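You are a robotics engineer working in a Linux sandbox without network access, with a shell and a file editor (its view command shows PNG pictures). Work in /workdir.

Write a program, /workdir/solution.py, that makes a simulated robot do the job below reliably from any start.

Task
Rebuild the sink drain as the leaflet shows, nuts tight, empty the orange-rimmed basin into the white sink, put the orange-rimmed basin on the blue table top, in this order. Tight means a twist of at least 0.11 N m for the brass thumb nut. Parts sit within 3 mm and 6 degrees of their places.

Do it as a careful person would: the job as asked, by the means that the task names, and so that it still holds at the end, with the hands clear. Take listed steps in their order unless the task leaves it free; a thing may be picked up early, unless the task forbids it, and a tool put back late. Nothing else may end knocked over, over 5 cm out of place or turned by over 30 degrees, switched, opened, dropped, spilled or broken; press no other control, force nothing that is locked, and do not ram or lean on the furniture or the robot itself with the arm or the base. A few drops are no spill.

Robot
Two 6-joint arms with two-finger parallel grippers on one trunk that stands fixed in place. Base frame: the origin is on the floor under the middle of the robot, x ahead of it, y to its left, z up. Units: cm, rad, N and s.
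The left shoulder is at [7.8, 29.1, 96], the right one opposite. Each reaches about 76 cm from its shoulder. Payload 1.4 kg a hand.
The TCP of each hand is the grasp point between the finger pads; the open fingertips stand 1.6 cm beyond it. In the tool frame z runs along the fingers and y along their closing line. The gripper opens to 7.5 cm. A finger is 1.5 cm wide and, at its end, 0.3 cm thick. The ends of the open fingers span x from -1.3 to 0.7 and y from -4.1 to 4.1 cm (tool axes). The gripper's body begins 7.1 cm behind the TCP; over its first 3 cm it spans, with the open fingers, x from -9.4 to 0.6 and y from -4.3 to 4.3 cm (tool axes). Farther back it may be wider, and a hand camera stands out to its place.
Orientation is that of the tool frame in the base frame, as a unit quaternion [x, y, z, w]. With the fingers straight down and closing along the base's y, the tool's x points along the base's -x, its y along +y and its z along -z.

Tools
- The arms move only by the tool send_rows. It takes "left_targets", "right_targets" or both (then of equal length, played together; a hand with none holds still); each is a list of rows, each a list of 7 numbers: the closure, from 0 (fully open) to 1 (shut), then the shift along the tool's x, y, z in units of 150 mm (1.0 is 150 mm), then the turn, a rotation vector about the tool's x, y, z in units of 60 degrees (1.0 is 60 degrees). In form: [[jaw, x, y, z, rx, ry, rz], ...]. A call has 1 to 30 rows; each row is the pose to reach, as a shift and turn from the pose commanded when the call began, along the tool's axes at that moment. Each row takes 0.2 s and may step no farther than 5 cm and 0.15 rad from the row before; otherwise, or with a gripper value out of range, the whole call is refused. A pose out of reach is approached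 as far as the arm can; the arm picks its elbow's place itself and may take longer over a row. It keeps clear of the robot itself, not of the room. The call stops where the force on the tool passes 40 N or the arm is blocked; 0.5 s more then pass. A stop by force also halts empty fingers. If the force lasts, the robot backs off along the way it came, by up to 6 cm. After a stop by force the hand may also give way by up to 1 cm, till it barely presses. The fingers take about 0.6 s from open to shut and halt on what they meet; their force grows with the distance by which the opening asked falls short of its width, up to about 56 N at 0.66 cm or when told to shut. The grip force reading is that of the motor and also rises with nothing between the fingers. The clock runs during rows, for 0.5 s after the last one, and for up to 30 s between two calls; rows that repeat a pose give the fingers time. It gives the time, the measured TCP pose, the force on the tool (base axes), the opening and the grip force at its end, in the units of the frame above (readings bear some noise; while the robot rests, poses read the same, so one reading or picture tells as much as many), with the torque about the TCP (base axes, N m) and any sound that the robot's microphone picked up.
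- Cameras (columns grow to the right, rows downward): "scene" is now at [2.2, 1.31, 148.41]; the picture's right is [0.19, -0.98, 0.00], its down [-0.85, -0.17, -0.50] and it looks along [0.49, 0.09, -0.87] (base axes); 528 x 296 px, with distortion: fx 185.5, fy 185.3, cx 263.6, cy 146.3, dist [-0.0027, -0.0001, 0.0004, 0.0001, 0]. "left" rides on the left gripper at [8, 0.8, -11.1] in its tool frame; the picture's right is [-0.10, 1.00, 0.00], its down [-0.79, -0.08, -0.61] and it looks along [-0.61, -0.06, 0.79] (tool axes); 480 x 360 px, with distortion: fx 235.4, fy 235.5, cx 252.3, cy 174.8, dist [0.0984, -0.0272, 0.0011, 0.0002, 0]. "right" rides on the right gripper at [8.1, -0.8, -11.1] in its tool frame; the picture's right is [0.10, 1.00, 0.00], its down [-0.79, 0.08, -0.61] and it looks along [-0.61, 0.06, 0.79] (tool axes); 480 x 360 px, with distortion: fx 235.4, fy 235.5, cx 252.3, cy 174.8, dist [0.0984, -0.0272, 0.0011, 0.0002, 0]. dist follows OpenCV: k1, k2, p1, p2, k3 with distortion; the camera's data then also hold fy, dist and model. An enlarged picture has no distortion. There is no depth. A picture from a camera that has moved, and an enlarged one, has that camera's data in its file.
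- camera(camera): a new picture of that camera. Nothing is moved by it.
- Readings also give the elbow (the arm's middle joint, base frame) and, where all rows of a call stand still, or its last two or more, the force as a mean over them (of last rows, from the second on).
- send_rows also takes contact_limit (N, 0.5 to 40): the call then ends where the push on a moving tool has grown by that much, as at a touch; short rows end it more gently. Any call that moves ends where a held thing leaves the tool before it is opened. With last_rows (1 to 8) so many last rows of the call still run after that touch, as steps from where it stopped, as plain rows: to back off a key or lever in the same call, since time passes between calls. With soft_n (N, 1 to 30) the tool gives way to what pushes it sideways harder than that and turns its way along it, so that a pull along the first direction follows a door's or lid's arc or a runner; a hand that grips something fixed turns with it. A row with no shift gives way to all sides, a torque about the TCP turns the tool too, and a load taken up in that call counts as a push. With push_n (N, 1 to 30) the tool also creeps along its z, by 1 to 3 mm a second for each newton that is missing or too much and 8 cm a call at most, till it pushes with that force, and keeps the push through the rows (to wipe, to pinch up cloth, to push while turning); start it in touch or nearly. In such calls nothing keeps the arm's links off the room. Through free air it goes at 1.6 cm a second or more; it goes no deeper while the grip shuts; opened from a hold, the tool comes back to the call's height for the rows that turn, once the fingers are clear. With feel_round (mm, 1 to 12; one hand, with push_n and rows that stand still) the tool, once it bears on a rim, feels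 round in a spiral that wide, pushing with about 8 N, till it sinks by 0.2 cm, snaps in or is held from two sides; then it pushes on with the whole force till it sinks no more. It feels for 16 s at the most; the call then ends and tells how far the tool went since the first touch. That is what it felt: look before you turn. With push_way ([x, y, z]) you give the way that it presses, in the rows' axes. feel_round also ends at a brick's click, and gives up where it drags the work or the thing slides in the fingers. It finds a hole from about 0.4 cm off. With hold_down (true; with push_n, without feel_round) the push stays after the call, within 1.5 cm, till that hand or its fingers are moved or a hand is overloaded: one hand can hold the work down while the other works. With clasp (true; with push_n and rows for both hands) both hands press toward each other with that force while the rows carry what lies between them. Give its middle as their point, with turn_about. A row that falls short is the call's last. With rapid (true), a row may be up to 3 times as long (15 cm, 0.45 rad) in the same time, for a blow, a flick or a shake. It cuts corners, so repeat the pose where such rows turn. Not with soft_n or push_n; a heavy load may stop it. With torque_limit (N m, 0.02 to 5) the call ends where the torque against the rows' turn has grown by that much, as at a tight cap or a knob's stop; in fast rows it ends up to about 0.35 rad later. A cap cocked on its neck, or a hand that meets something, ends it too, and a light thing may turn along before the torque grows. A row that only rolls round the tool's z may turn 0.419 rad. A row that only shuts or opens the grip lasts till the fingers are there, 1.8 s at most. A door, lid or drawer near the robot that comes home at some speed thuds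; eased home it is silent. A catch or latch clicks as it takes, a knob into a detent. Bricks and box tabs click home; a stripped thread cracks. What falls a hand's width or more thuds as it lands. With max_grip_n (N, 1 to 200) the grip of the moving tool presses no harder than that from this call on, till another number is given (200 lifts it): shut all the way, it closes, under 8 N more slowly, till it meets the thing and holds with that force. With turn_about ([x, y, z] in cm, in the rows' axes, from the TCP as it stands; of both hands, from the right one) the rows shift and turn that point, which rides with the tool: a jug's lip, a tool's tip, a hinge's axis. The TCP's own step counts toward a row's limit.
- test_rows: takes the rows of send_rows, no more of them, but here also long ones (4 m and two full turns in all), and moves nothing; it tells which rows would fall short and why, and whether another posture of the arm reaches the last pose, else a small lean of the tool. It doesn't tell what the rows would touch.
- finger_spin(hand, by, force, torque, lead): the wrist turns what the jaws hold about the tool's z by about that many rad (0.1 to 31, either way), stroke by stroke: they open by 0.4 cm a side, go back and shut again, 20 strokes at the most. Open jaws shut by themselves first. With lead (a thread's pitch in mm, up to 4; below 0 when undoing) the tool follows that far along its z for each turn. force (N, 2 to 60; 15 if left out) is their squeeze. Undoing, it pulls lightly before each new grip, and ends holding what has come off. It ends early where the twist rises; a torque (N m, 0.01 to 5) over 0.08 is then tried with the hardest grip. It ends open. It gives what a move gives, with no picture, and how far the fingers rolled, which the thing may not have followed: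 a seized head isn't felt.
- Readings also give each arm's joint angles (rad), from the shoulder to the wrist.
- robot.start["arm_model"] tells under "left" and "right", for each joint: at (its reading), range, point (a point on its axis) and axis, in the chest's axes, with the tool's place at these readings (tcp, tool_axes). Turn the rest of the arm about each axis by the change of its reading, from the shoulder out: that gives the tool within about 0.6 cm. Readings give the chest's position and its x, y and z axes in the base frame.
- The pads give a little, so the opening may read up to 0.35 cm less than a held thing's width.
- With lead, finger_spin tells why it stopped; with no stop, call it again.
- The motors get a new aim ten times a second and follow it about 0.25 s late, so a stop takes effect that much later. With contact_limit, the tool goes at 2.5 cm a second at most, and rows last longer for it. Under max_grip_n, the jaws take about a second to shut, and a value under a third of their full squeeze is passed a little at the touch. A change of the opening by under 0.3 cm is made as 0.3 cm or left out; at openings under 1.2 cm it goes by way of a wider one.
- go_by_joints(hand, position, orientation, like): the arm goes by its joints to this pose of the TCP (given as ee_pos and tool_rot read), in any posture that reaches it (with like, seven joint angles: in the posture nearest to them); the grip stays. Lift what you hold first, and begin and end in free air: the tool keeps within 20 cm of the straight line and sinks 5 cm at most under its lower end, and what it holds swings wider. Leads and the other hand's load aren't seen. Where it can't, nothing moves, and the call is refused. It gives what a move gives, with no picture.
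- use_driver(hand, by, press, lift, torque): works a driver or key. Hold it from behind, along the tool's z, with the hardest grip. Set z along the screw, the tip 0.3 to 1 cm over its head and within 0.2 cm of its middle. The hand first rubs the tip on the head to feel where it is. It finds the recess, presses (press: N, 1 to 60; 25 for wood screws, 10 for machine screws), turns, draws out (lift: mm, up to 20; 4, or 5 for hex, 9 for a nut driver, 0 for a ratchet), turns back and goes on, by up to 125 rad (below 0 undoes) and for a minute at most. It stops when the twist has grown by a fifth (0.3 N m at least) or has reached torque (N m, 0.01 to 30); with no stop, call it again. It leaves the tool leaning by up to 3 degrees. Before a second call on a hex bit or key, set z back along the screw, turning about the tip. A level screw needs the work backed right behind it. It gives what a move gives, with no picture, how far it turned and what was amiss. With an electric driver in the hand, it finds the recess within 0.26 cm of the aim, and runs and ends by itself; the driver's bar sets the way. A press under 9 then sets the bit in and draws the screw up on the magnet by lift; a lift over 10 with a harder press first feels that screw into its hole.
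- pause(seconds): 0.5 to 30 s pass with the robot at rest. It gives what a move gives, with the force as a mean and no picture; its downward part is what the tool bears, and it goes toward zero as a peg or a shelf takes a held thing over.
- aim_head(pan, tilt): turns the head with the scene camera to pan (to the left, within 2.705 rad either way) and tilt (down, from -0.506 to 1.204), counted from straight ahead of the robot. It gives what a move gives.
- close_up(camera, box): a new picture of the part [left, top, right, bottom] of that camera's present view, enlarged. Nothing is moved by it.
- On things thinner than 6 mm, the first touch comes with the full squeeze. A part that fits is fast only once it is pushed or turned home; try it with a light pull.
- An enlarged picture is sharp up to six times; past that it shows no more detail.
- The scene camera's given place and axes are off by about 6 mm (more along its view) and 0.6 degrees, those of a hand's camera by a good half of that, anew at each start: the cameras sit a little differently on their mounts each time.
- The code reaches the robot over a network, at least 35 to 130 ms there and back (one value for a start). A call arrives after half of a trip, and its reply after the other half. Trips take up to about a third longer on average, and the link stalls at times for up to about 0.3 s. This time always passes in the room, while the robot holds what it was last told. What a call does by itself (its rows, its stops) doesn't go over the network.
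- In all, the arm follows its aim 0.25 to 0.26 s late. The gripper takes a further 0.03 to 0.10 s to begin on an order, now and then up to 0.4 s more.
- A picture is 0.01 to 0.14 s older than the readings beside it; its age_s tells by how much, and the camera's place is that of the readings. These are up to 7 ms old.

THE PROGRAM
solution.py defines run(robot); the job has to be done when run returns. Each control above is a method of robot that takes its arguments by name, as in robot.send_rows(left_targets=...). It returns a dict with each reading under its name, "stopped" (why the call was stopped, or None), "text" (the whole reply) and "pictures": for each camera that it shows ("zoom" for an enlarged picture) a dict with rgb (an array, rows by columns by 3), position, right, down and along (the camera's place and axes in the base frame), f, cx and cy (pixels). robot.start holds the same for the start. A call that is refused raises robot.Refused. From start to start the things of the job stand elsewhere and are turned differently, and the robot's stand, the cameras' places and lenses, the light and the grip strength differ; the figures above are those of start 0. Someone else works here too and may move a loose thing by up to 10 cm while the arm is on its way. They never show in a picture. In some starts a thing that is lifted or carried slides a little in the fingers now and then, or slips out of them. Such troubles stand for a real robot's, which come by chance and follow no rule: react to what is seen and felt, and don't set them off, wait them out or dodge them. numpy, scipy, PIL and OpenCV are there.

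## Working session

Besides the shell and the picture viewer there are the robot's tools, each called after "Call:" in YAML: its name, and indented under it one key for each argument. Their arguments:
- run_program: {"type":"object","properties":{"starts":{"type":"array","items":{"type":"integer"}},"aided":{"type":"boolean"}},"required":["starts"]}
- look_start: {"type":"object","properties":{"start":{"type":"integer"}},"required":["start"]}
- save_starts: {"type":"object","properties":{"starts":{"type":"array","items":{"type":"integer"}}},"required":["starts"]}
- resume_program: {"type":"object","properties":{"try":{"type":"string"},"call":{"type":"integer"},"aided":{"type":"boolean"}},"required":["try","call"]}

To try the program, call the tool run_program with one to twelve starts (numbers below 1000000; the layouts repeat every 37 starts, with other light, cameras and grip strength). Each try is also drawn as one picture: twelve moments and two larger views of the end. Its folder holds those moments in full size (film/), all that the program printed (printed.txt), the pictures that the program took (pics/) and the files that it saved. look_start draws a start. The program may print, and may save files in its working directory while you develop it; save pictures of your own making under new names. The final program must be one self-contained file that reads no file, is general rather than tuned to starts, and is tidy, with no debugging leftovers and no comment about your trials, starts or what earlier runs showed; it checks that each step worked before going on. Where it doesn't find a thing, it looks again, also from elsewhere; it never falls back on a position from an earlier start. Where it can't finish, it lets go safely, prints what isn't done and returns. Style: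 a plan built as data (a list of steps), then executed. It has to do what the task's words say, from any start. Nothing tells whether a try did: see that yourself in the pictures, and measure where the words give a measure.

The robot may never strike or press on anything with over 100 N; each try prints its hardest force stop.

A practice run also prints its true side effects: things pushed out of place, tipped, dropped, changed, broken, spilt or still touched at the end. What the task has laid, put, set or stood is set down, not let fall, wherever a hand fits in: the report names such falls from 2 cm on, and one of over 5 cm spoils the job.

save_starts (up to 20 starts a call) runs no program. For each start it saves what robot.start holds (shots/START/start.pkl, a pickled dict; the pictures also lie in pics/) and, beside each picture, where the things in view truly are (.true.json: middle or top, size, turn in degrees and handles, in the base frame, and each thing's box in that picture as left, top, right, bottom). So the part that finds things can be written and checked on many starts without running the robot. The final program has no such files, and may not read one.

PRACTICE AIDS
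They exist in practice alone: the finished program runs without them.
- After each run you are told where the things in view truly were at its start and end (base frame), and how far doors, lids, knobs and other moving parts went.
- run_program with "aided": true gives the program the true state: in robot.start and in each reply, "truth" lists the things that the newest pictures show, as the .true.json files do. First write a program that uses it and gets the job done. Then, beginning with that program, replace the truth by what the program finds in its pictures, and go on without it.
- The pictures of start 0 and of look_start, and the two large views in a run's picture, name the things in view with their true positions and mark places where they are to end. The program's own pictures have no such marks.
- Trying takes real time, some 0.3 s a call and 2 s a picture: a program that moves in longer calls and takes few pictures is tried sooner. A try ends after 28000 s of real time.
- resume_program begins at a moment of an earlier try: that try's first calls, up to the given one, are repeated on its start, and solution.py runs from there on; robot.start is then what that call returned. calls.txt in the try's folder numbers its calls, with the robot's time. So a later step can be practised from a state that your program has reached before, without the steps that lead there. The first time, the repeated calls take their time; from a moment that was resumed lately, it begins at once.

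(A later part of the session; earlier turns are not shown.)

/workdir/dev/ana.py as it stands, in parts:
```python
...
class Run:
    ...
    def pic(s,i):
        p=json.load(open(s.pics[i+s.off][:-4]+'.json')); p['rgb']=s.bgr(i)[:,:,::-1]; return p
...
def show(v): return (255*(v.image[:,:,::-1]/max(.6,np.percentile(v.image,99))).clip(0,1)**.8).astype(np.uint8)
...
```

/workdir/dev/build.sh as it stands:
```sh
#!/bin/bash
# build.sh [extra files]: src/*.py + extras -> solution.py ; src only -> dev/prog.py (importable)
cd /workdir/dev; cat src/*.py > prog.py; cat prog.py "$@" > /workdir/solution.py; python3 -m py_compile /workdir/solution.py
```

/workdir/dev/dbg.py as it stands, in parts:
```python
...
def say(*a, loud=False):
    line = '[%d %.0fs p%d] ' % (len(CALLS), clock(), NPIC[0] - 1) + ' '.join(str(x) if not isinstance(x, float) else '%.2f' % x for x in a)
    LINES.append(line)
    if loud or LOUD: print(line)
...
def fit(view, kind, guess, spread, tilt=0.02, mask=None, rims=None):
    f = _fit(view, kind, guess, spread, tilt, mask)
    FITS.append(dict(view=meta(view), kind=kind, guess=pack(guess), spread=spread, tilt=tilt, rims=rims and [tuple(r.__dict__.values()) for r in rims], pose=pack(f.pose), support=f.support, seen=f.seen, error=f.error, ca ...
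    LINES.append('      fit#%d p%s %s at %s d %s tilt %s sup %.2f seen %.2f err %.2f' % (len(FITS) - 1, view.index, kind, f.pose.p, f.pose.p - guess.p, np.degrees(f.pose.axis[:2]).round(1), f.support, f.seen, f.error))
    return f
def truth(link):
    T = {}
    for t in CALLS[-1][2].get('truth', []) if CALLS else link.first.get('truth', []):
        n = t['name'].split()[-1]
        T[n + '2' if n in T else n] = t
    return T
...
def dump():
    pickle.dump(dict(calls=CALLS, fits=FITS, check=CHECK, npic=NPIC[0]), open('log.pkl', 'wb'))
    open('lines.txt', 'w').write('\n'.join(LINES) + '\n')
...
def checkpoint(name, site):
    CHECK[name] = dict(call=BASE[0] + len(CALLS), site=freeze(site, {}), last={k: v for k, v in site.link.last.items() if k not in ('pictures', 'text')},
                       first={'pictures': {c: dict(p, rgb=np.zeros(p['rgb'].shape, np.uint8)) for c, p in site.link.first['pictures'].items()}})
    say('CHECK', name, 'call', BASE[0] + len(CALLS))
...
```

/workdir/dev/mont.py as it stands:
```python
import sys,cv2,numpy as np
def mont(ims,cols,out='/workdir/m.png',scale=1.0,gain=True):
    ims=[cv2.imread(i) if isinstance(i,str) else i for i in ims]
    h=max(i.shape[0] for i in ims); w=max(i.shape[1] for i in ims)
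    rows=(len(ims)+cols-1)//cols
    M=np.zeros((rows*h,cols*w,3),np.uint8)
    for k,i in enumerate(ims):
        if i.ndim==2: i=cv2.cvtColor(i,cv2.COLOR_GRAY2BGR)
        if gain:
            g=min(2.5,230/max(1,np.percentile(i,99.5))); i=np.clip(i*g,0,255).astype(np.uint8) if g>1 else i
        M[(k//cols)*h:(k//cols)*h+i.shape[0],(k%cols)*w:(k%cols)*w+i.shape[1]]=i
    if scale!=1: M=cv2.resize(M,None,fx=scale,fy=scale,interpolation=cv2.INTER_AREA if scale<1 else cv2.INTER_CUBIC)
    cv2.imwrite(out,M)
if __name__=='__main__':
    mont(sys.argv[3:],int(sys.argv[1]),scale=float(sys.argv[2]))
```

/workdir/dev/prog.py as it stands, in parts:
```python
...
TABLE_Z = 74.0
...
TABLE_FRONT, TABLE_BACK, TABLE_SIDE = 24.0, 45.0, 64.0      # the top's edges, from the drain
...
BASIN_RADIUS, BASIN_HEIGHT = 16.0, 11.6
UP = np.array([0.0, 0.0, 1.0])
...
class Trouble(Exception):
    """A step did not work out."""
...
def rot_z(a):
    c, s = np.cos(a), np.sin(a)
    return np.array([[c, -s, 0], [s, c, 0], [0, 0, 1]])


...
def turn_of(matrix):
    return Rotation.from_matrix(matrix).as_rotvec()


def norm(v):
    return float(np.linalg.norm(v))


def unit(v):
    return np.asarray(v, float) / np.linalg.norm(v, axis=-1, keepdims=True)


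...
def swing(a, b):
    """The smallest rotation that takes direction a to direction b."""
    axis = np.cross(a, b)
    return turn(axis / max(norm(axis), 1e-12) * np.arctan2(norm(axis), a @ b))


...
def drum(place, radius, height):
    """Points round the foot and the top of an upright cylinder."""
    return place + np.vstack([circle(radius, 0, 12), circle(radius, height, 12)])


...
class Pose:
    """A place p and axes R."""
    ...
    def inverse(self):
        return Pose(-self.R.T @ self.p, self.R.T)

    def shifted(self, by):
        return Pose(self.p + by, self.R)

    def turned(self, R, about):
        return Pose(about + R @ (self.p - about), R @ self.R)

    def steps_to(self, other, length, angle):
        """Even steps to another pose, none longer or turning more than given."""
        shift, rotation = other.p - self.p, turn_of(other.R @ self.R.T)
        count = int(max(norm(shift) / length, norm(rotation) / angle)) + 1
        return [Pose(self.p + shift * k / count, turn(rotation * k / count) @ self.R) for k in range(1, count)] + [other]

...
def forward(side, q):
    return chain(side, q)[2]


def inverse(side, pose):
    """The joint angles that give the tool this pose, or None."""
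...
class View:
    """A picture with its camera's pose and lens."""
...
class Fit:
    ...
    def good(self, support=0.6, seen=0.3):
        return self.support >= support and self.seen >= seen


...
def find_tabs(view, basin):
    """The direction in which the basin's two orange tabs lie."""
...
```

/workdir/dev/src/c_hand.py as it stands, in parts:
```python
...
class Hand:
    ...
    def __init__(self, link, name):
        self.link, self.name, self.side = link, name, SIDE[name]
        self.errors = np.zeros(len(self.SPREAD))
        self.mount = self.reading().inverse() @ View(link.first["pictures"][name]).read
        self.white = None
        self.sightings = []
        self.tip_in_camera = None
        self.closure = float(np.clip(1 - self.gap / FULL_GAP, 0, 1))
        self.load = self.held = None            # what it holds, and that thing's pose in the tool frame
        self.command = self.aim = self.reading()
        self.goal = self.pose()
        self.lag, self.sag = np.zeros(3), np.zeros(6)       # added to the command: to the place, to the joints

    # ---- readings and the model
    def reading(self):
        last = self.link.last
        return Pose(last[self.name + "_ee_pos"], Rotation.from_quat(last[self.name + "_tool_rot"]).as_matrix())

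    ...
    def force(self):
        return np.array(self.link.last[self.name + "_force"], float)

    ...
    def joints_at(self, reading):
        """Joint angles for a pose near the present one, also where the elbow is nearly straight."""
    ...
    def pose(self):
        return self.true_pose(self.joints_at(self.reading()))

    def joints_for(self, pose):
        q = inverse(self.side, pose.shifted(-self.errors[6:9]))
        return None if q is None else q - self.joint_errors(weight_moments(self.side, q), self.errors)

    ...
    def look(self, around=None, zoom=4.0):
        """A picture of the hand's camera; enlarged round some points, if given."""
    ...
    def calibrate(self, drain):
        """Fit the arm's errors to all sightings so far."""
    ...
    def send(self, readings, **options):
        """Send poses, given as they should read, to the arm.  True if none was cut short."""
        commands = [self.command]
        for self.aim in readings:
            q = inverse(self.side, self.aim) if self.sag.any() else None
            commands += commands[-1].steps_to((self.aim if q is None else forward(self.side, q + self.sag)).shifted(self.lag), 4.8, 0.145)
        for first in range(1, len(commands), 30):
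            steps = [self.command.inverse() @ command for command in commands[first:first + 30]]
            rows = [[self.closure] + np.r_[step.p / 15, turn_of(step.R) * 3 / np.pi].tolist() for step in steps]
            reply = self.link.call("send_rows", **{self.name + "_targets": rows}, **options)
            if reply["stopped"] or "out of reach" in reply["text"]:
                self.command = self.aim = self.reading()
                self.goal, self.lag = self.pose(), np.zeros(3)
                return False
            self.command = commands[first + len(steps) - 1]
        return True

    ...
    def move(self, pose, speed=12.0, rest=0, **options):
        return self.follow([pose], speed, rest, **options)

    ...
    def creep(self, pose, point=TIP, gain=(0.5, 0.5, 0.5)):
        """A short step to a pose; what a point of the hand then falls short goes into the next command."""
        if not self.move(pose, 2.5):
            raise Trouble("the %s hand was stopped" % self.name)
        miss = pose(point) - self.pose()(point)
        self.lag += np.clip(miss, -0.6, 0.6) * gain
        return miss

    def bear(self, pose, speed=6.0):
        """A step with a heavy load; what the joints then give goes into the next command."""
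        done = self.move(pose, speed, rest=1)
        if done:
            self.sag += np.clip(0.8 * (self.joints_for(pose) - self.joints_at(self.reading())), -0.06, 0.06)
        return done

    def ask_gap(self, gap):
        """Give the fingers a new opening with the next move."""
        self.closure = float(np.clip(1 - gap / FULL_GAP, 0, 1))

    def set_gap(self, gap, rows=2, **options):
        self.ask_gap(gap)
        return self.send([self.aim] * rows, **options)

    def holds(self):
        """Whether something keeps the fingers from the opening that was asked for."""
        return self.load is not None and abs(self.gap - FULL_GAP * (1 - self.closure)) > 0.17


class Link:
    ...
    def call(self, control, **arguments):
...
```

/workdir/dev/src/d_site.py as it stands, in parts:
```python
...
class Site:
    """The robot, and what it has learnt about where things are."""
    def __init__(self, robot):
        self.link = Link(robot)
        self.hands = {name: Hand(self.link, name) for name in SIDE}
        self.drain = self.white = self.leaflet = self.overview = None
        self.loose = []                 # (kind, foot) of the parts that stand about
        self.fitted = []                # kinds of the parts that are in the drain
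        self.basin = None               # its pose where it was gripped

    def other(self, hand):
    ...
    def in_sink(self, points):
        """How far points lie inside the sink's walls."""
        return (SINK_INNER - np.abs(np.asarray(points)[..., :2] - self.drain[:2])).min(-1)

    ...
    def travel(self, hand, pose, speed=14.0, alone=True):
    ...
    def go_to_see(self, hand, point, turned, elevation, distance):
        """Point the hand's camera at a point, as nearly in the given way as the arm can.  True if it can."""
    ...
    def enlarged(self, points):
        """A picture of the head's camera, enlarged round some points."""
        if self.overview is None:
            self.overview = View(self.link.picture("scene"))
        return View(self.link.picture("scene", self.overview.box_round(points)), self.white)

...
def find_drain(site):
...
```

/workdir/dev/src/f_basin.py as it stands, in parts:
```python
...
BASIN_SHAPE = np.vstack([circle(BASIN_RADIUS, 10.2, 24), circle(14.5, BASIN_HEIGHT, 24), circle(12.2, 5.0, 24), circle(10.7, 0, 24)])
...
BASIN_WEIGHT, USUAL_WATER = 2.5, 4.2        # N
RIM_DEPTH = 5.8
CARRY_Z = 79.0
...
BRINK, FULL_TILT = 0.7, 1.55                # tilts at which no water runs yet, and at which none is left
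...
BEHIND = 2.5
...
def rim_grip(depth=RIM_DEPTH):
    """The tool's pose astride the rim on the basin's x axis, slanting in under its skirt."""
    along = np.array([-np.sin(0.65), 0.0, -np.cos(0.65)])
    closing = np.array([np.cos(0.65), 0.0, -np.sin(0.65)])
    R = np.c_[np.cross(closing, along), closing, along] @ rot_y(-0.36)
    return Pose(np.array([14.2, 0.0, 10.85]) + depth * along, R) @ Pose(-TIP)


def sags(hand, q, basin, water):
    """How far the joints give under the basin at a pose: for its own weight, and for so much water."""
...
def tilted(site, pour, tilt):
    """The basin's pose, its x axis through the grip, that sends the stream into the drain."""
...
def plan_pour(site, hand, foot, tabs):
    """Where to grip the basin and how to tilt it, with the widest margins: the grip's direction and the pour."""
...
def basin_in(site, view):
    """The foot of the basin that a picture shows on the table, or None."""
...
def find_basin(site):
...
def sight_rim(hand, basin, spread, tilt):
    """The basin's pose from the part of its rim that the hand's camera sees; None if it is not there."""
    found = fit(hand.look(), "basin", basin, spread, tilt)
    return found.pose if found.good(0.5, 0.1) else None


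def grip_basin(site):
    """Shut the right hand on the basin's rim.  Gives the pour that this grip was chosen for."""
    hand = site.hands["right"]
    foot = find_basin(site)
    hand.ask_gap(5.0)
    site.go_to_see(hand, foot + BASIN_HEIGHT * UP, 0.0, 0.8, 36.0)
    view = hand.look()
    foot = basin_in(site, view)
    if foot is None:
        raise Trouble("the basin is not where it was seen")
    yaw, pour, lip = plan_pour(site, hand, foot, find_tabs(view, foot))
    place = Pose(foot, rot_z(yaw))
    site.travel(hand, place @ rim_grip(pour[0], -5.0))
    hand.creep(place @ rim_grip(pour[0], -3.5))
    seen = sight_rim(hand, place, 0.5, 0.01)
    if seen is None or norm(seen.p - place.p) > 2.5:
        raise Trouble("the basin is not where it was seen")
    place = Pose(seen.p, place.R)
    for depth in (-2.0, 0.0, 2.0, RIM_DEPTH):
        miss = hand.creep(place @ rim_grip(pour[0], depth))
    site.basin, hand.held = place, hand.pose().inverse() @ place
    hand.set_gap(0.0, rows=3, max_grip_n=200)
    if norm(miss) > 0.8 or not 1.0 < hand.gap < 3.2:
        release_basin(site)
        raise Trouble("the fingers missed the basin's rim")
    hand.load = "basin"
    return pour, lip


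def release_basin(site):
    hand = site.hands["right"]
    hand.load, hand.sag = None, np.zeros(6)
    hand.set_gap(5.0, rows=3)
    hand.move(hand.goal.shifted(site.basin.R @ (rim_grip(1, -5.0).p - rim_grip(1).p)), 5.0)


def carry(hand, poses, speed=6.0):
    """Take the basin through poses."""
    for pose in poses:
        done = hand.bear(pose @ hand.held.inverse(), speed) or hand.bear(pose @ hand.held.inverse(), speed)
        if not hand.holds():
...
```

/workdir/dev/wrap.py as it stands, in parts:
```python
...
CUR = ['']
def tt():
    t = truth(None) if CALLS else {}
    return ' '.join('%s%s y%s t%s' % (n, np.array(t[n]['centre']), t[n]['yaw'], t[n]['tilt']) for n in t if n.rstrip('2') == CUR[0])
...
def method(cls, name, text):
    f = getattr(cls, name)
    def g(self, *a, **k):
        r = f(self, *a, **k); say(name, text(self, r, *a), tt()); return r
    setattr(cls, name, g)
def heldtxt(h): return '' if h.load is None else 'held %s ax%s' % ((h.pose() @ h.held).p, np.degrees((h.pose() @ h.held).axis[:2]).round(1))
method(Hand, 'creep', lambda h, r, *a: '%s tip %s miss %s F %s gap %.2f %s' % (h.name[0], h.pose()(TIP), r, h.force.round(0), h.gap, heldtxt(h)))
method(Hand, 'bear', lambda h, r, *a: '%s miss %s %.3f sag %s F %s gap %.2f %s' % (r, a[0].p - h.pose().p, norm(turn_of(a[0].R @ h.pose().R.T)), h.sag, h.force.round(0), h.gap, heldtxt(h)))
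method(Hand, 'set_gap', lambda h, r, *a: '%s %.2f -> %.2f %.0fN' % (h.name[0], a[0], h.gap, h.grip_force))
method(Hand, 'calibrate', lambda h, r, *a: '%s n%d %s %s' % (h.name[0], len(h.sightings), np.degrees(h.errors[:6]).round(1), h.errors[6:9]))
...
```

```bash
cd /workdir/dev; python3 - <<'EOF'
s=open('src/f_basin.py').read()
a=s.index('def grip_basin')
new='''def grip_basin(site):
    """Shut the right hand on the basin's rim.  Gives the pour that this grip was chosen for."""
    hand = site.hands["right"]
    foot = find_basin(site)
    hand.ask_gap(5.0)
    site.go_to_see(hand, foot + BASIN_HEIGHT * UP, 0.0, 0.8, 36.0)
    view = hand.look()
    foot = basin_in(site, view)
    if foot is None:
        raise Trouble("the basin is not where it was seen")
    yaw, pour = plan_pour(site, hand, foot, find_tabs(view, foot))
    place = Pose(foot, rot_z(yaw))
    site.travel(hand, place @ rim_grip(-4.0))
    hand.creep(place @ rim_grip(-3.0))
    seen = sight_rim(hand, place, 0.5, 0.01)
    if seen is None or norm(seen.p - place.p) > 2.5:
        raise Trouble("the basin is not where it was seen")
    place = Pose(seen.p, place.R)
    for depth in (-1.5, 0.5, 2.5, 4.3, RIM_DEPTH):
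        miss = hand.creep(place @ rim_grip(depth))
    site.basin, hand.held = place, hand.pose().inverse() @ place
    hand.set_gap(0.0, rows=3, max_grip_n=200)
    if norm(miss) > 0.8 or not 1.5 < hand.gap < 3.4:
        release_basin(site)
        raise Trouble("the fingers missed the basin's rim")
    hand.load, site.rim_gap = "basin", hand.gap
    return pour


def release_basin(site):
    hand = site.hands["right"]
    hand.load = None
    hand.set_gap(5.0, rows=3)
    hand.move(hand.goal.shifted(site.basin.R @ (rim_grip(-4.0).p - rim_grip().p)), 5.0)


def under_load(site, hand, basin, share=1.0):
    """The command with which the arm, bearing a share of the basin's weight, has it at a pose."""
    q = hand.joints_for(basin @ hand.held.inverse())
    if q is None:
        raise Trouble("the basin is out of the arm's reach")
    return forward(hand.side, q - share * sags(hand, q, basin, site.water).sum(0))


def carry(site, poses, shares=1.0):
    """Take the basin through poses, one in each row."""
    hand = site.hands["right"]
    done = hand.send([under_load(site, hand, *step) for step in zip(poses, np.broadcast_to(shares, len(poses)))])
    if done:
        hand.goal = poses[-1] @ hand.held.inverse()
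    else:
        hand.command = hand.aim = under_load(site, hand, hand.goal @ hand.held)
    return done


def carry_to(site, pose, speed=8.0):
    hand = site.hands["right"]
    poses = (hand.goal @ hand.held).steps_to(pose, 0.2 * speed, 0.01 * speed)
    for first in range(0, len(poses), 8):
        if not carry(site, poses[first:first + 8]):
            raise Trouble("the arm was stopped with the basin")


def weigh(site, hand):
    """Tell from how far the joints give how much water the basin holds."""
    q = hand.joints_at(hand.reading())
    own, each_newton = sags(hand, q, hand.pose() @ hand.held, 1.0)
    site.water = max(0.0, float((q - inverse(hand.side, hand.command) - own) @ each_newton / (each_newton @ each_newton)))


def sight_basin_held(site, hand):
    """See with the head's camera whether the basin has swung in the fingers, and take that into account."""
    basin = hand.pose() @ hand.held
    view = site.enlarged(basin(BASIN_SHAPE) * 1.2 - 0.2 * basin.p)
    found = fit(view, "basin", fit(view, "basin", basin, 1.5, 0.08).pose, 0.6, 0.03)
    if found.good(0.45) and norm(found.pose.axis - basin.axis) > 0.04:
        hand.held = hand.pose().inverse() @ basin.turned(swing(basin.axis, found.pose.axis), hand.pose().p)


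def empty_basin(site):
    pass


def put_basin_down(site):
    """Set the basin down where it stood, and check that it stands there."""
    carry_to(site, site.basin.shifted(UP * (CARRY_Z - TABLE_Z)))
    carry_to(site, site.basin.shifted(UP * 0.3), 3.0)
    carry(site, [site.basin] * 5, np.linspace(1.0, 0.0, 5))
    release_basin(site)
    foot = find_basin(site)
    if abs(foot[1] - site.drain[1]) > TABLE_SIDE - 5 or site.in_sink(foot) > -8:
        raise Trouble("the basin does not stand on the table top")
'''
open('src/f_basin.py','w').write(s[:a]+new)
s=open('src/c_hand.py').read()
s=s.replace('''        self.lag, self.sag = np.zeros(3), np.zeros(6)       # added to the command: to the place, to the joints
''','''        self.lag = np.zeros(3)                  # added to the commanded place, to make up for friction
''')
s=s.replace('''            q = inverse(self.side, self.aim) if self.sag.any() else None
            commands += commands[-1].steps_to((self.aim if q is None else forward(self.side, q + self.sag)).shifted(self.lag), 4.8, 0.145)
''','''            commands += commands[-1].steps_to(self.aim.shifted(self.lag), 4.8, 0.145)
''')
a=s.index('    def bear(self'); b=s.index('    def ask_gap')
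s=s[:a]+s[b:]
open('src/c_hand.py','w').write(s)
s=open('src/d_site.py').read()
s=s.replace('''        self.basin = None               # its pose where it was gripped
''','''        self.basin = self.rim_gap = None        # its pose where it was gripped, and the fingers' opening then
        self.water = USUAL_WATER                # its weight, in N
''')
open('src/d_site.py','w').write(s)
s=open('wrap.py').read()
a=s.index("method(Hand, 'bear'"); b=s.index("method(Hand, 'set_gap'")
s=s[:a]+'''_carry = carry
def carry(site, poses, *a):
    r = _carry(site, poses, *a); h = site.hands['right']; want = poses[-1] @ h.held.inverse()
    say('carry', r, 'n%d miss %s %.3f lag %.1f F %s gap %.2f w %.1f %s' % (len(poses), want.p - h.pose().p, norm(turn_of(want.R @ h.pose().R.T)), norm(h.command.p - h.reading().p), h.force.round(0), h.gap, site.water, heldtxt(h)), tt()); return r
'''+s[b:]
open('wrap.py','w').write(s)
EOF
cat > s2.py <<'EOF'
OPT = {241.7: (2.5, .04), 233.4: (2.5, .08), 232.0: (2.5, .08), 245.3: (2.5, .14), 217.3: (1, .08), 201.1: (4, .08), 199.8: (4, .14), 188.2: (1, .14)}
def truelip(site):
    t = truth(None); b = t['basin']; d = np.array(t['top']['top'][:2] if 'top' in t['top'] else t['top']['centre'][:2]) - (11, 0)
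    ax = (site.hands['right'].pose() @ site.hands['right'].held).axis; u = unit(ax[:2]); th = np.radians(b['tilt'])
    return (np.array(b['centre'][:2]) + u * (14 * np.cos(th) + 5.7 * np.sin(th)) - d).round(1), round(b['centre'][2] - 14 * np.sin(th) + 5.7 * np.cos(th), 1), b['tilt']
def run(robot):
    global BEHIND
    f = robot.start['pictures']['scene']['f']; BEHIND, step = OPT[min(OPT, key=lambda k: abs(k - f))]
    try:
        site = Site(robot); CUR[0] = 'basin'
        find_drain(site); calibrate(site, 'right')
        hand = site.hands['right']
        pour = grip_basin(site); checkpoint('gripped', site)
        carry(site, [site.basin] * 5, np.linspace(0.2, 1.0, 5))
        carry_to(site, site.basin.shifted(UP * 2.5), 3.0); weigh(site, hand)
        carry_to(site, site.basin.shifted(UP * 5), 3.0); weigh(site, hand); sight_basin_held(site, hand)
        if f == 232.0 or abs(f - 232) < .5:
            for h in (7, 9, 11, 5): carry_to(site, site.basin.shifted(UP * h), 3.0); hand.look()
        carry_to(site, tilted(site, pour, 0.0)); sight_basin_held(site, hand)
        carry(site, [tilted(site, pour, t) for t in np.linspace(0, BRINK, 13)[1:]]); sight_basin_held(site, hand); L = [truelip(site)]
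        carry(site, [tilted(site, pour, t) for t in np.r_[np.arange(BRINK + step, FULL_TILT, step), FULL_TILT]]); hand.look(); site.enlarged(drum(site.drain, 20.0, 10.0)); L.append(truelip(site))
        site.link.call('pause', seconds=3.0); site.enlarged(drum(site.drain, 20.0, 10.0)); w = site.water; site.water = 0.0
        carry(site, [tilted(site, pour, t) for t in np.linspace(FULL_TILT, 0, 22)[1:]])
        put_basin_down(site)
        say(BEHIND, step, np.degrees(pour[:2]), pour[2], w, site.rim_gap, *L, loud=True)
    except Exception:
        say(traceback.format_exc()[-900:], loud=True)
    finally: dump()
EOF
./build.sh dbg.py wrap.py s2.py
```

```text
(no output)
```

Call:
run_program:
  starts: [11,48,85,122,159,196,233,270]
  aided: true

```text
start 11: the program ran to its end; ended at 122 s after 64 calls; force stops 0; side effects: spilled 9 ml or g; something was spilt; picture: runs/036_start11/film.png
truly, at the start (base frame, cm): teal trap cup middle [32.4, 35.2, 76.0], turned -114.0 degrees; orange float ball middle [21.4, 16.0, 75.1], turned 162.0 degrees; black seal ring middle [50.1, 42.0, 74.4], turned -57.0 degrees; blue dip funnel middle [27.3, 15.7, 75.7], turned 178.0 degrees; yellow hair sieve middle [43.0, 12.0, 74.7], turned 175.0 degrees; cream drain grate middle [49.3, 21.6, 75.1], turned -87.0 degrees; brass thumb nut middle [23.1, 32.2, 74.7], turned 64.0 degrees; brass thumb nut middle [33.9, 19.5, 74.7], turned -109.0 degrees; orange-rimmed basin middle [52.9, -44.6, 79.8], turned 176.0 degrees; blue table top top [52.9, -10.0, 74.0], turned -90.0 degrees; grey ball rest middle [25.9, 23.0, 74.2], turned -90.0 degrees
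truly, at the end (base frame, cm): teal trap cup middle [32.4, 35.2, 76.0], turned -114.0 degrees; orange float ball middle [21.4, 16.0, 75.1], turned 162.0 degrees; black seal ring middle [50.1, 42.0, 74.4], turned -57.0 degrees; blue dip funnel middle [27.3, 15.7, 75.7], turned 178.0 degrees; yellow hair sieve middle [43.0, 12.0, 74.7], turned 175.0 degrees; cream drain grate middle [49.3, 21.6, 75.1], turned -87.0 degrees; brass thumb nut middle [23.1, 32.2, 74.7], turned 64.0 degrees; brass thumb nut middle [33.9, 19.5, 74.7], turned -109.0 degrees; orange-rimmed basin middle [52.5, -45.3, 79.8], turned 172.0 degrees; blue table top top [52.9, -10.0, 74.0], turned -90.0 degrees; grey ball rest middle [25.9, 23.0, 74.2], turned -90.0 degrees
[64 122s p21] 2.50 0.04 [-142.  -75.] 10.00 3.35 1.85 (array([-0.5,  2.2]), np.float64(82.1), 38) (array([0.2, 0.2]), np.float64(72.7), 86)

start 48: the program ran to its end; ended at 118 s after 64 calls; force stops 0; side effects: spilled 31 ml or g; something was spilt; picture: runs/036_start48/film.png
truly, at the start (base frame, cm): teal trap cup middle [32.4, 35.2, 76.0], turned -114.0 degrees; orange float ball middle [21.4, 16.0, 75.1], turned 162.0 degrees; black seal ring middle [50.1, 42.0, 74.4], turned -57.0 degrees; blue dip funnel middle [27.3, 15.7, 75.7], turned 178.0 degrees; yellow hair sieve middle [43.0, 12.0, 74.7], turned 175.0 degrees; cream drain grate middle [49.3, 21.6, 75.1], turned -87.0 degrees; brass thumb nut middle [23.1, 32.2, 74.7], turned 64.0 degrees; brass thumb nut middle [33.9, 19.5, 74.7], turned -109.0 degrees; orange-rimmed basin middle [52.9, -44.6, 79.8], turned 176.0 degrees; blue table top top [52.9, -10.0, 74.0], turned -90.0 degrees; grey ball rest middle [25.9, 23.0,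 74.2], turned -90.0 degrees
truly, at the end (base frame, cm): teal trap cup middle [32.4, 35.2, 76.0], turned -114.0 degrees; orange float ball middle [21.4, 16.0, 75.1], turned 162.0 degrees; black seal ring middle [50.1, 42.0, 74.4], turned -57.0 degrees; blue dip funnel middle [27.3, 15.7, 75.7], turned 178.0 degrees; yellow hair sieve middle [43.0, 12.0, 74.7], turned 175.0 degrees; cream drain grate middle [49.3, 21.6, 75.1], turned -87.0 degrees; brass thumb nut middle [23.1, 32.2, 74.7], turned 64.0 degrees; brass thumb nut middle [33.9, 19.5, 74.7], turned -109.0 degrees; orange-rimmed basin middle [52.6, -45.0, 79.8], turned 173.0 degrees; blue table top top [52.9, -10.0, 74.0], turned -90.0 degrees; grey ball rest middle [25.9, 23.0, 74.2], turned -90.0 degrees
[64 118s p21] 2.50 0.08 [-150.  -90.] 10.00 3.35 1.93 (array([0.2, 2.5]), np.float64(81.9), 38) (array([0.6, 0.2]), np.float64(72.1), 86)

start 85: the program ran to its end; ended at 126 s after 73 calls; force stops 0; side effects: spilled 24 ml or g; something was spilt; picture: runs/036_start85/film.png
truly, at the start (base frame, cm): teal trap cup middle [32.4, 35.2, 76.0], turned -114.0 degrees; orange float ball middle [21.4, 16.0, 75.1], turned 162.0 degrees; black seal ring middle [50.1, 42.0, 74.4], turned -57.0 degrees; blue dip funnel middle [27.3, 15.7, 75.7], turned 178.0 degrees; yellow hair sieve middle [43.0, 12.0, 74.7], turned 175.0 degrees; cream drain grate middle [49.3, 21.6, 75.1], turned -87.0 degrees; brass thumb nut middle [23.1, 32.2, 74.7], turned 64.0 degrees; brass thumb nut middle [33.9, 19.5, 74.7], turned -109.0 degrees; orange-rimmed basin middle [52.9, -44.6, 79.8], turned 176.0 degrees; blue table top top [52.9, -10.0, 74.0], turned -90.0 degrees; grey ball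 rest middle [25.9, 23.0, 74.2], turned -90.0 degrees
truly, at the end (base frame, cm): teal trap cup middle [32.4, 35.2, 76.0], turned -114.0 degrees; orange float ball middle [21.4, 16.0, 75.1], turned 162.0 degrees; black seal ring middle [50.1, 42.0, 74.4], turned -57.0 degrees; blue dip funnel middle [27.3, 15.7, 75.7], turned 178.0 degrees; yellow hair sieve middle [43.0, 12.0, 74.7], turned 175.0 degrees; cream drain grate middle [49.3, 21.6, 75.1], turned -87.0 degrees; brass thumb nut middle [23.1, 32.2, 74.7], turned 64.0 degrees; brass thumb nut middle [33.9, 19.5, 74.7], turned -109.0 degrees; orange-rimmed basin middle [52.8, -46.0, 79.8], turned 171.0 degrees; blue table top top [52.9, -10.0, 74.0], turned -90.0 degrees; grey ball rest middle [25.9, 23.0, 74.2], turned -90.0 degrees
[73 126s p25] 2.50 0.08 [-150.  -90.] 10.00 3.39 1.95 (array([0.4, 2.7]), np.float64(81.6), 37) (array([0.5, 0.3]), np.float64(72.0), 85)

start 122: the program ran to its end; ended at 114 s after 63 calls; force stops 0; side effects: spilled 60 ml or g; something was spilt; picture: runs/036_start122/film.png
truly, at the start (base frame, cm): teal trap cup middle [32.4, 35.2, 76.0], turned -114.0 degrees; orange float ball middle [21.4, 16.0, 75.1], turned 162.0 degrees; black seal ring middle [50.1, 42.0, 74.4], turned -57.0 degrees; blue dip funnel middle [27.3, 15.7, 75.7], turned 178.0 degrees; yellow hair sieve middle [43.0, 12.0, 74.7], turned 175.0 degrees; cream drain grate middle [49.3, 21.6, 75.1], turned -87.0 degrees; brass thumb nut middle [23.1, 32.2, 74.7], turned 64.0 degrees; brass thumb nut middle [33.9, 19.5, 74.7], turned -109.0 degrees; orange-rimmed basin middle [52.9, -44.6, 79.8], turned 176.0 degrees; blue table top top [52.9, -10.0, 74.0], turned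 -90.0 degrees; grey ball rest middle [25.9, 23.0, 74.2], turned -90.0 degrees
truly, at the end (base frame, cm): teal trap cup middle [32.4, 35.2, 76.0], turned -114.0 degrees; orange float ball middle [21.4, 16.0, 75.1], turned 162.0 degrees; black seal ring middle [50.1, 42.0, 74.4], turned -57.0 degrees; blue dip funnel middle [27.3, 15.7, 75.7], turned 178.0 degrees; yellow hair sieve middle [43.0, 12.0, 74.7], turned 175.0 degrees; cream drain grate middle [49.3, 21.6, 75.1], turned -87.0 degrees; brass thumb nut middle [23.1, 32.2, 74.7], turned 64.0 degrees; brass thumb nut middle [33.9, 19.5, 74.7], turned -109.0 degrees; orange-rimmed basin middle [52.7, -44.8, 79.8], turned 175.0 degrees; blue table top top [52.9, -10.0, 74.0], turned -90.0 degrees; grey ball rest middle [25.9, 23.0, 74.2], turned -90.0 degrees
truly, parts that move: long wall tap lever turns from 0 (shut) to 80 (open) degrees: 0 at the start, 0 to 0 on the way, 0 at the end
[63 114s p21] 2.50 0.14 [-142.   -97.5] 10.00 3.72 1.91 (array([0.2, 2.6]), np.float64(81.9), 40) (array([0.3, 0.4]), np.float64(72.0), 88)

start 159: the program ran to its end; ended at 118 s after 64 calls; force stops 0; side effects: spilled 35 ml or g; something was spilt; picture: runs/036_start159/film.png
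truly, at the start (base frame, cm): teal trap cup middle [32.4, 35.2, 76.0], turned -114.0 degrees; orange float ball middle [21.4, 16.0, 75.1], turned 162.0 degrees; black seal ring middle [50.1, 42.0, 74.4], turned -57.0 degrees; blue dip funnel middle [27.3, 15.8, 75.7], turned 178.0 degrees; yellow hair sieve middle [43.0, 12.1, 74.7], turned 175.0 degrees; cream drain grate middle [49.3, 21.6, 75.1], turned -87.0 degrees; brass thumb nut middle [23.1, 32.2, 74.7], turned 64.0 degrees; brass thumb nut middle [33.9, 19.5, 74.7], turned -109.0 degrees; orange-rimmed basin middle [52.9, -44.6, 79.8], turned 176.0 degrees; blue table top top [52.9, -10.0, 74.0], turned -90.0 degrees; grey ball rest middle [25.9, 23.0, 74.2], turned -90.0 degrees
truly, at the end (base frame, cm): teal trap cup middle [32.4, 35.2, 76.0], turned -114.0 degrees; orange float ball middle [21.4, 16.0, 75.1], turned 162.0 degrees; black seal ring middle [50.1, 42.0, 74.4], turned -57.0 degrees; blue dip funnel middle [27.3, 15.8, 75.7], turned 178.0 degrees; yellow hair sieve middle [43.0, 12.1, 74.7], turned 175.0 degrees; cream drain grate middle [49.3, 21.6, 75.1], turned -87.0 degrees; brass thumb nut middle [23.1, 32.2, 74.7], turned 64.0 degrees; brass thumb nut middle [33.9, 19.5, 74.7], turned -109.0 degrees; orange-rimmed basin middle [53.8, -45.2, 79.8], turned 175.0 degrees; blue table top top [52.9, -10.0, 74.0], turned -90.0 degrees; grey ball rest middle [25.9, 23.0, 74.2], turned -90.0 degrees
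[64 118s p21] 1 0.08 [-150.  -90.] 10.00 3.58 1.94 (array([0. , 0.9]), np.float64(80.7), 39) (array([0.4, 0.5]), np.float64(72.0), 87)

start 196: the program ran to its end; ended at 116 s after 64 calls; force stops 0; side effects: spilled 26 ml or g; something was spilt; picture: runs/036_start196/film.png
truly, at the start (base frame, cm): teal trap cup middle [32.4, 35.2, 76.0], turned -114.0 degrees; orange float ball middle [21.4, 16.0, 75.1], turned 162.0 degrees; black seal ring middle [50.1, 42.0, 74.4], turned -57.0 degrees; blue dip funnel middle [27.3, 15.8, 75.7], turned 178.0 degrees; yellow hair sieve middle [43.0, 12.1, 74.7], turned 175.0 degrees; cream drain grate middle [49.3, 21.6, 75.1], turned -87.0 degrees; brass thumb nut middle [23.1, 32.2, 74.7], turned 64.0 degrees; brass thumb nut middle [33.9, 19.5, 74.7], turned -109.0 degrees; orange-rimmed basin middle [52.9, -44.6, 79.8], turned 176.0 degrees; blue table top top [52.9, -10.0, 74.0], turned -90.0 degrees; grey ball rest middle [25.9, 23.0, 74.2], turned -90.0 degrees
truly, at the end (base frame, cm): teal trap cup middle [32.4, 35.2, 76.0], turned -114.0 degrees; orange float ball middle [21.4, 16.0, 75.1], turned 162.0 degrees; black seal ring middle [50.1, 42.0, 74.4], turned -57.0 degrees; blue dip funnel middle [27.3, 15.8, 75.7], turned 178.0 degrees; yellow hair sieve middle [43.0, 12.1, 74.7], turned 175.0 degrees; cream drain grate middle [49.3, 21.6, 75.1], turned -87.0 degrees; brass thumb nut middle [23.1, 32.2, 74.7], turned 64.0 degrees; brass thumb nut middle [33.9, 19.5, 74.7], turned -109.0 degrees; orange-rimmed basin middle [52.6, -45.5, 79.8], turned 171.0 degrees; blue table top top [52.9, -10.0, 74.0], turned -90.0 degrees; grey ball rest middle [25.9, 23.0, 74.2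], turned -90.0 degrees
[64 116s p21] 4 0.08 [-150.  -90.] 10.00 3.59 1.92 (array([-0. ,  3.9]), np.float64(82.5), 39) (array([0.2, 0.2]), np.float64(71.8), 87)

start 233: the program ran to its end; ended at 122 s after 64 calls; force stops 0; side effects: spilled 32 ml or g; something was spilt; picture: runs/036_start233/film.png
truly, at the start (base frame, cm): teal trap cup middle [32.4, 35.2, 76.0], turned -114.0 degrees; orange float ball middle [21.4, 16.0, 75.1], turned 162.0 degrees; black seal ring middle [50.1, 42.0, 74.4], turned -57.0 degrees; blue dip funnel middle [27.3, 15.7, 75.7], turned 178.0 degrees; yellow hair sieve middle [43.0, 12.0, 74.7], turned 175.0 degrees; cream drain grate middle [49.3, 21.6, 75.1], turned -87.0 degrees; brass thumb nut middle [23.1, 32.2, 74.7], turned 64.0 degrees; brass thumb nut middle [33.9, 19.5, 74.7], turned -109.0 degrees; orange-rimmed basin middle [52.9, -44.6, 79.8], turned 176.0 degrees; blue table top top [52.9, -10.0, 74.0], turned -90.0 degrees; grey ball rest middle [25.9, 23.0, 74.2], turned -90.0 degrees
truly, at the end (base frame, cm): teal trap cup middle [32.4, 35.2, 76.0], turned -114.0 degrees; orange float ball middle [21.4, 16.0, 75.1], turned 162.0 degrees; black seal ring middle [50.1, 42.0, 74.4], turned -57.0 degrees; blue dip funnel middle [27.3, 15.7, 75.7], turned 178.0 degrees; yellow hair sieve middle [43.0, 12.1, 74.7], turned 175.0 degrees; cream drain grate middle [49.3, 21.6, 75.1], turned -87.0 degrees; brass thumb nut middle [23.1, 32.2, 74.7], turned 64.0 degrees; brass thumb nut middle [33.9, 19.5, 74.7], turned -109.0 degrees; orange-rimmed basin middle [54.4, -45.4, 79.8], turned 173.0 degrees; blue table top top [52.9, -10.0, 74.0], turned -90.0 degrees; grey ball rest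 middle [25.9, 23.0, 74.2], turned -90.0 degrees
[64 122s p21] 4 0.14 [-150.  -75.] 4.00 3.66 1.87 (array([-0.9,  4.9]), np.float64(81.1), 41) (array([-0. ,  2.6]), np.float64(72.1), 90)

start 270: the program ran to its end; ended at 112 s after 63 calls; force stops 0; side effects: spilled 62 ml or g; something was spilt; picture: runs/036_start270/film.png
truly, at the start (base frame, cm): teal trap cup middle [32.4, 35.2, 76.0], turned -114.0 degrees; orange float ball middle [21.4, 16.0, 75.1], turned 162.0 degrees; black seal ring middle [50.1, 42.0, 74.4], turned -57.0 degrees; blue dip funnel middle [27.3, 15.7, 75.7], turned 178.0 degrees; yellow hair sieve middle [43.0, 12.0, 74.7], turned 175.0 degrees; cream drain grate middle [49.3, 21.6, 75.1], turned -87.0 degrees; brass thumb nut middle [23.1, 32.2, 74.7], turned 64.0 degrees; brass thumb nut middle [33.9, 19.5, 74.7], turned -109.0 degrees; orange-rimmed basin middle [52.9, -44.6, 79.8], turned 176.0 degrees; blue table top top [52.9, -10.0, 74.0], turned -90.0 degrees; grey ball rest middle [25.9, 23.0, 74.2], turned -90.0 degrees
truly, at the end (base frame, cm): teal trap cup middle [32.4, 35.2, 76.0], turned -114.0 degrees; orange float ball middle [21.4, 16.0, 75.1], turned 162.0 degrees; black seal ring middle [50.1, 42.0, 74.4], turned -57.0 degrees; blue dip funnel middle [27.3, 15.7, 75.7], turned 178.0 degrees; yellow hair sieve middle [43.0, 12.0, 74.7], turned 175.0 degrees; cream drain grate middle [49.3, 21.6, 75.1], turned -87.0 degrees; brass thumb nut middle [23.1, 32.2, 74.7], turned 64.0 degrees; brass thumb nut middle [33.9, 19.5, 74.7], turned -109.0 degrees; orange-rimmed basin middle [52.8, -44.9, 79.8], turned 175.0 degrees; blue table top top [52.9, -10.0, 74.0], turned -90.0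 degrees; grey ball rest middle [25.9, 23.0, 74.2], turned -90.0 degrees
truly, parts that move: long wall tap lever turns from 0 (shut) to 80 (open) degrees: 0 at the start, 0 to 0 on the way, 0 at the end
[63 112s p21] 1 0.14 [-142.   -97.5] 10.00 4.12 1.90 (array([0.4, 1. ]), np.float64(81.4), 40) (array([0.5, 0.3]), np.float64(71.8), 88)
```

```bash
cd /workdir/dev; python3 - <<'EOF'
from ana import *
ims=[]
for n in ('36.11','36.122','36.233'):
    R=Run(n)
    for i in (17,18,19,20): ims.append(show(View(R.pic(i))))
mont(ims,4,scale=0.9,gain=False)
EOF
ls ../runs/036_start122/film
```

```text
00_0s.png
01_11s.png
02_17s.png
03_33s.png
04_46s.png
05_57s.png
06_68s.png
07_74s.png
08_85s.png
09_100s.png
10_106s.png
11_114s.png
```

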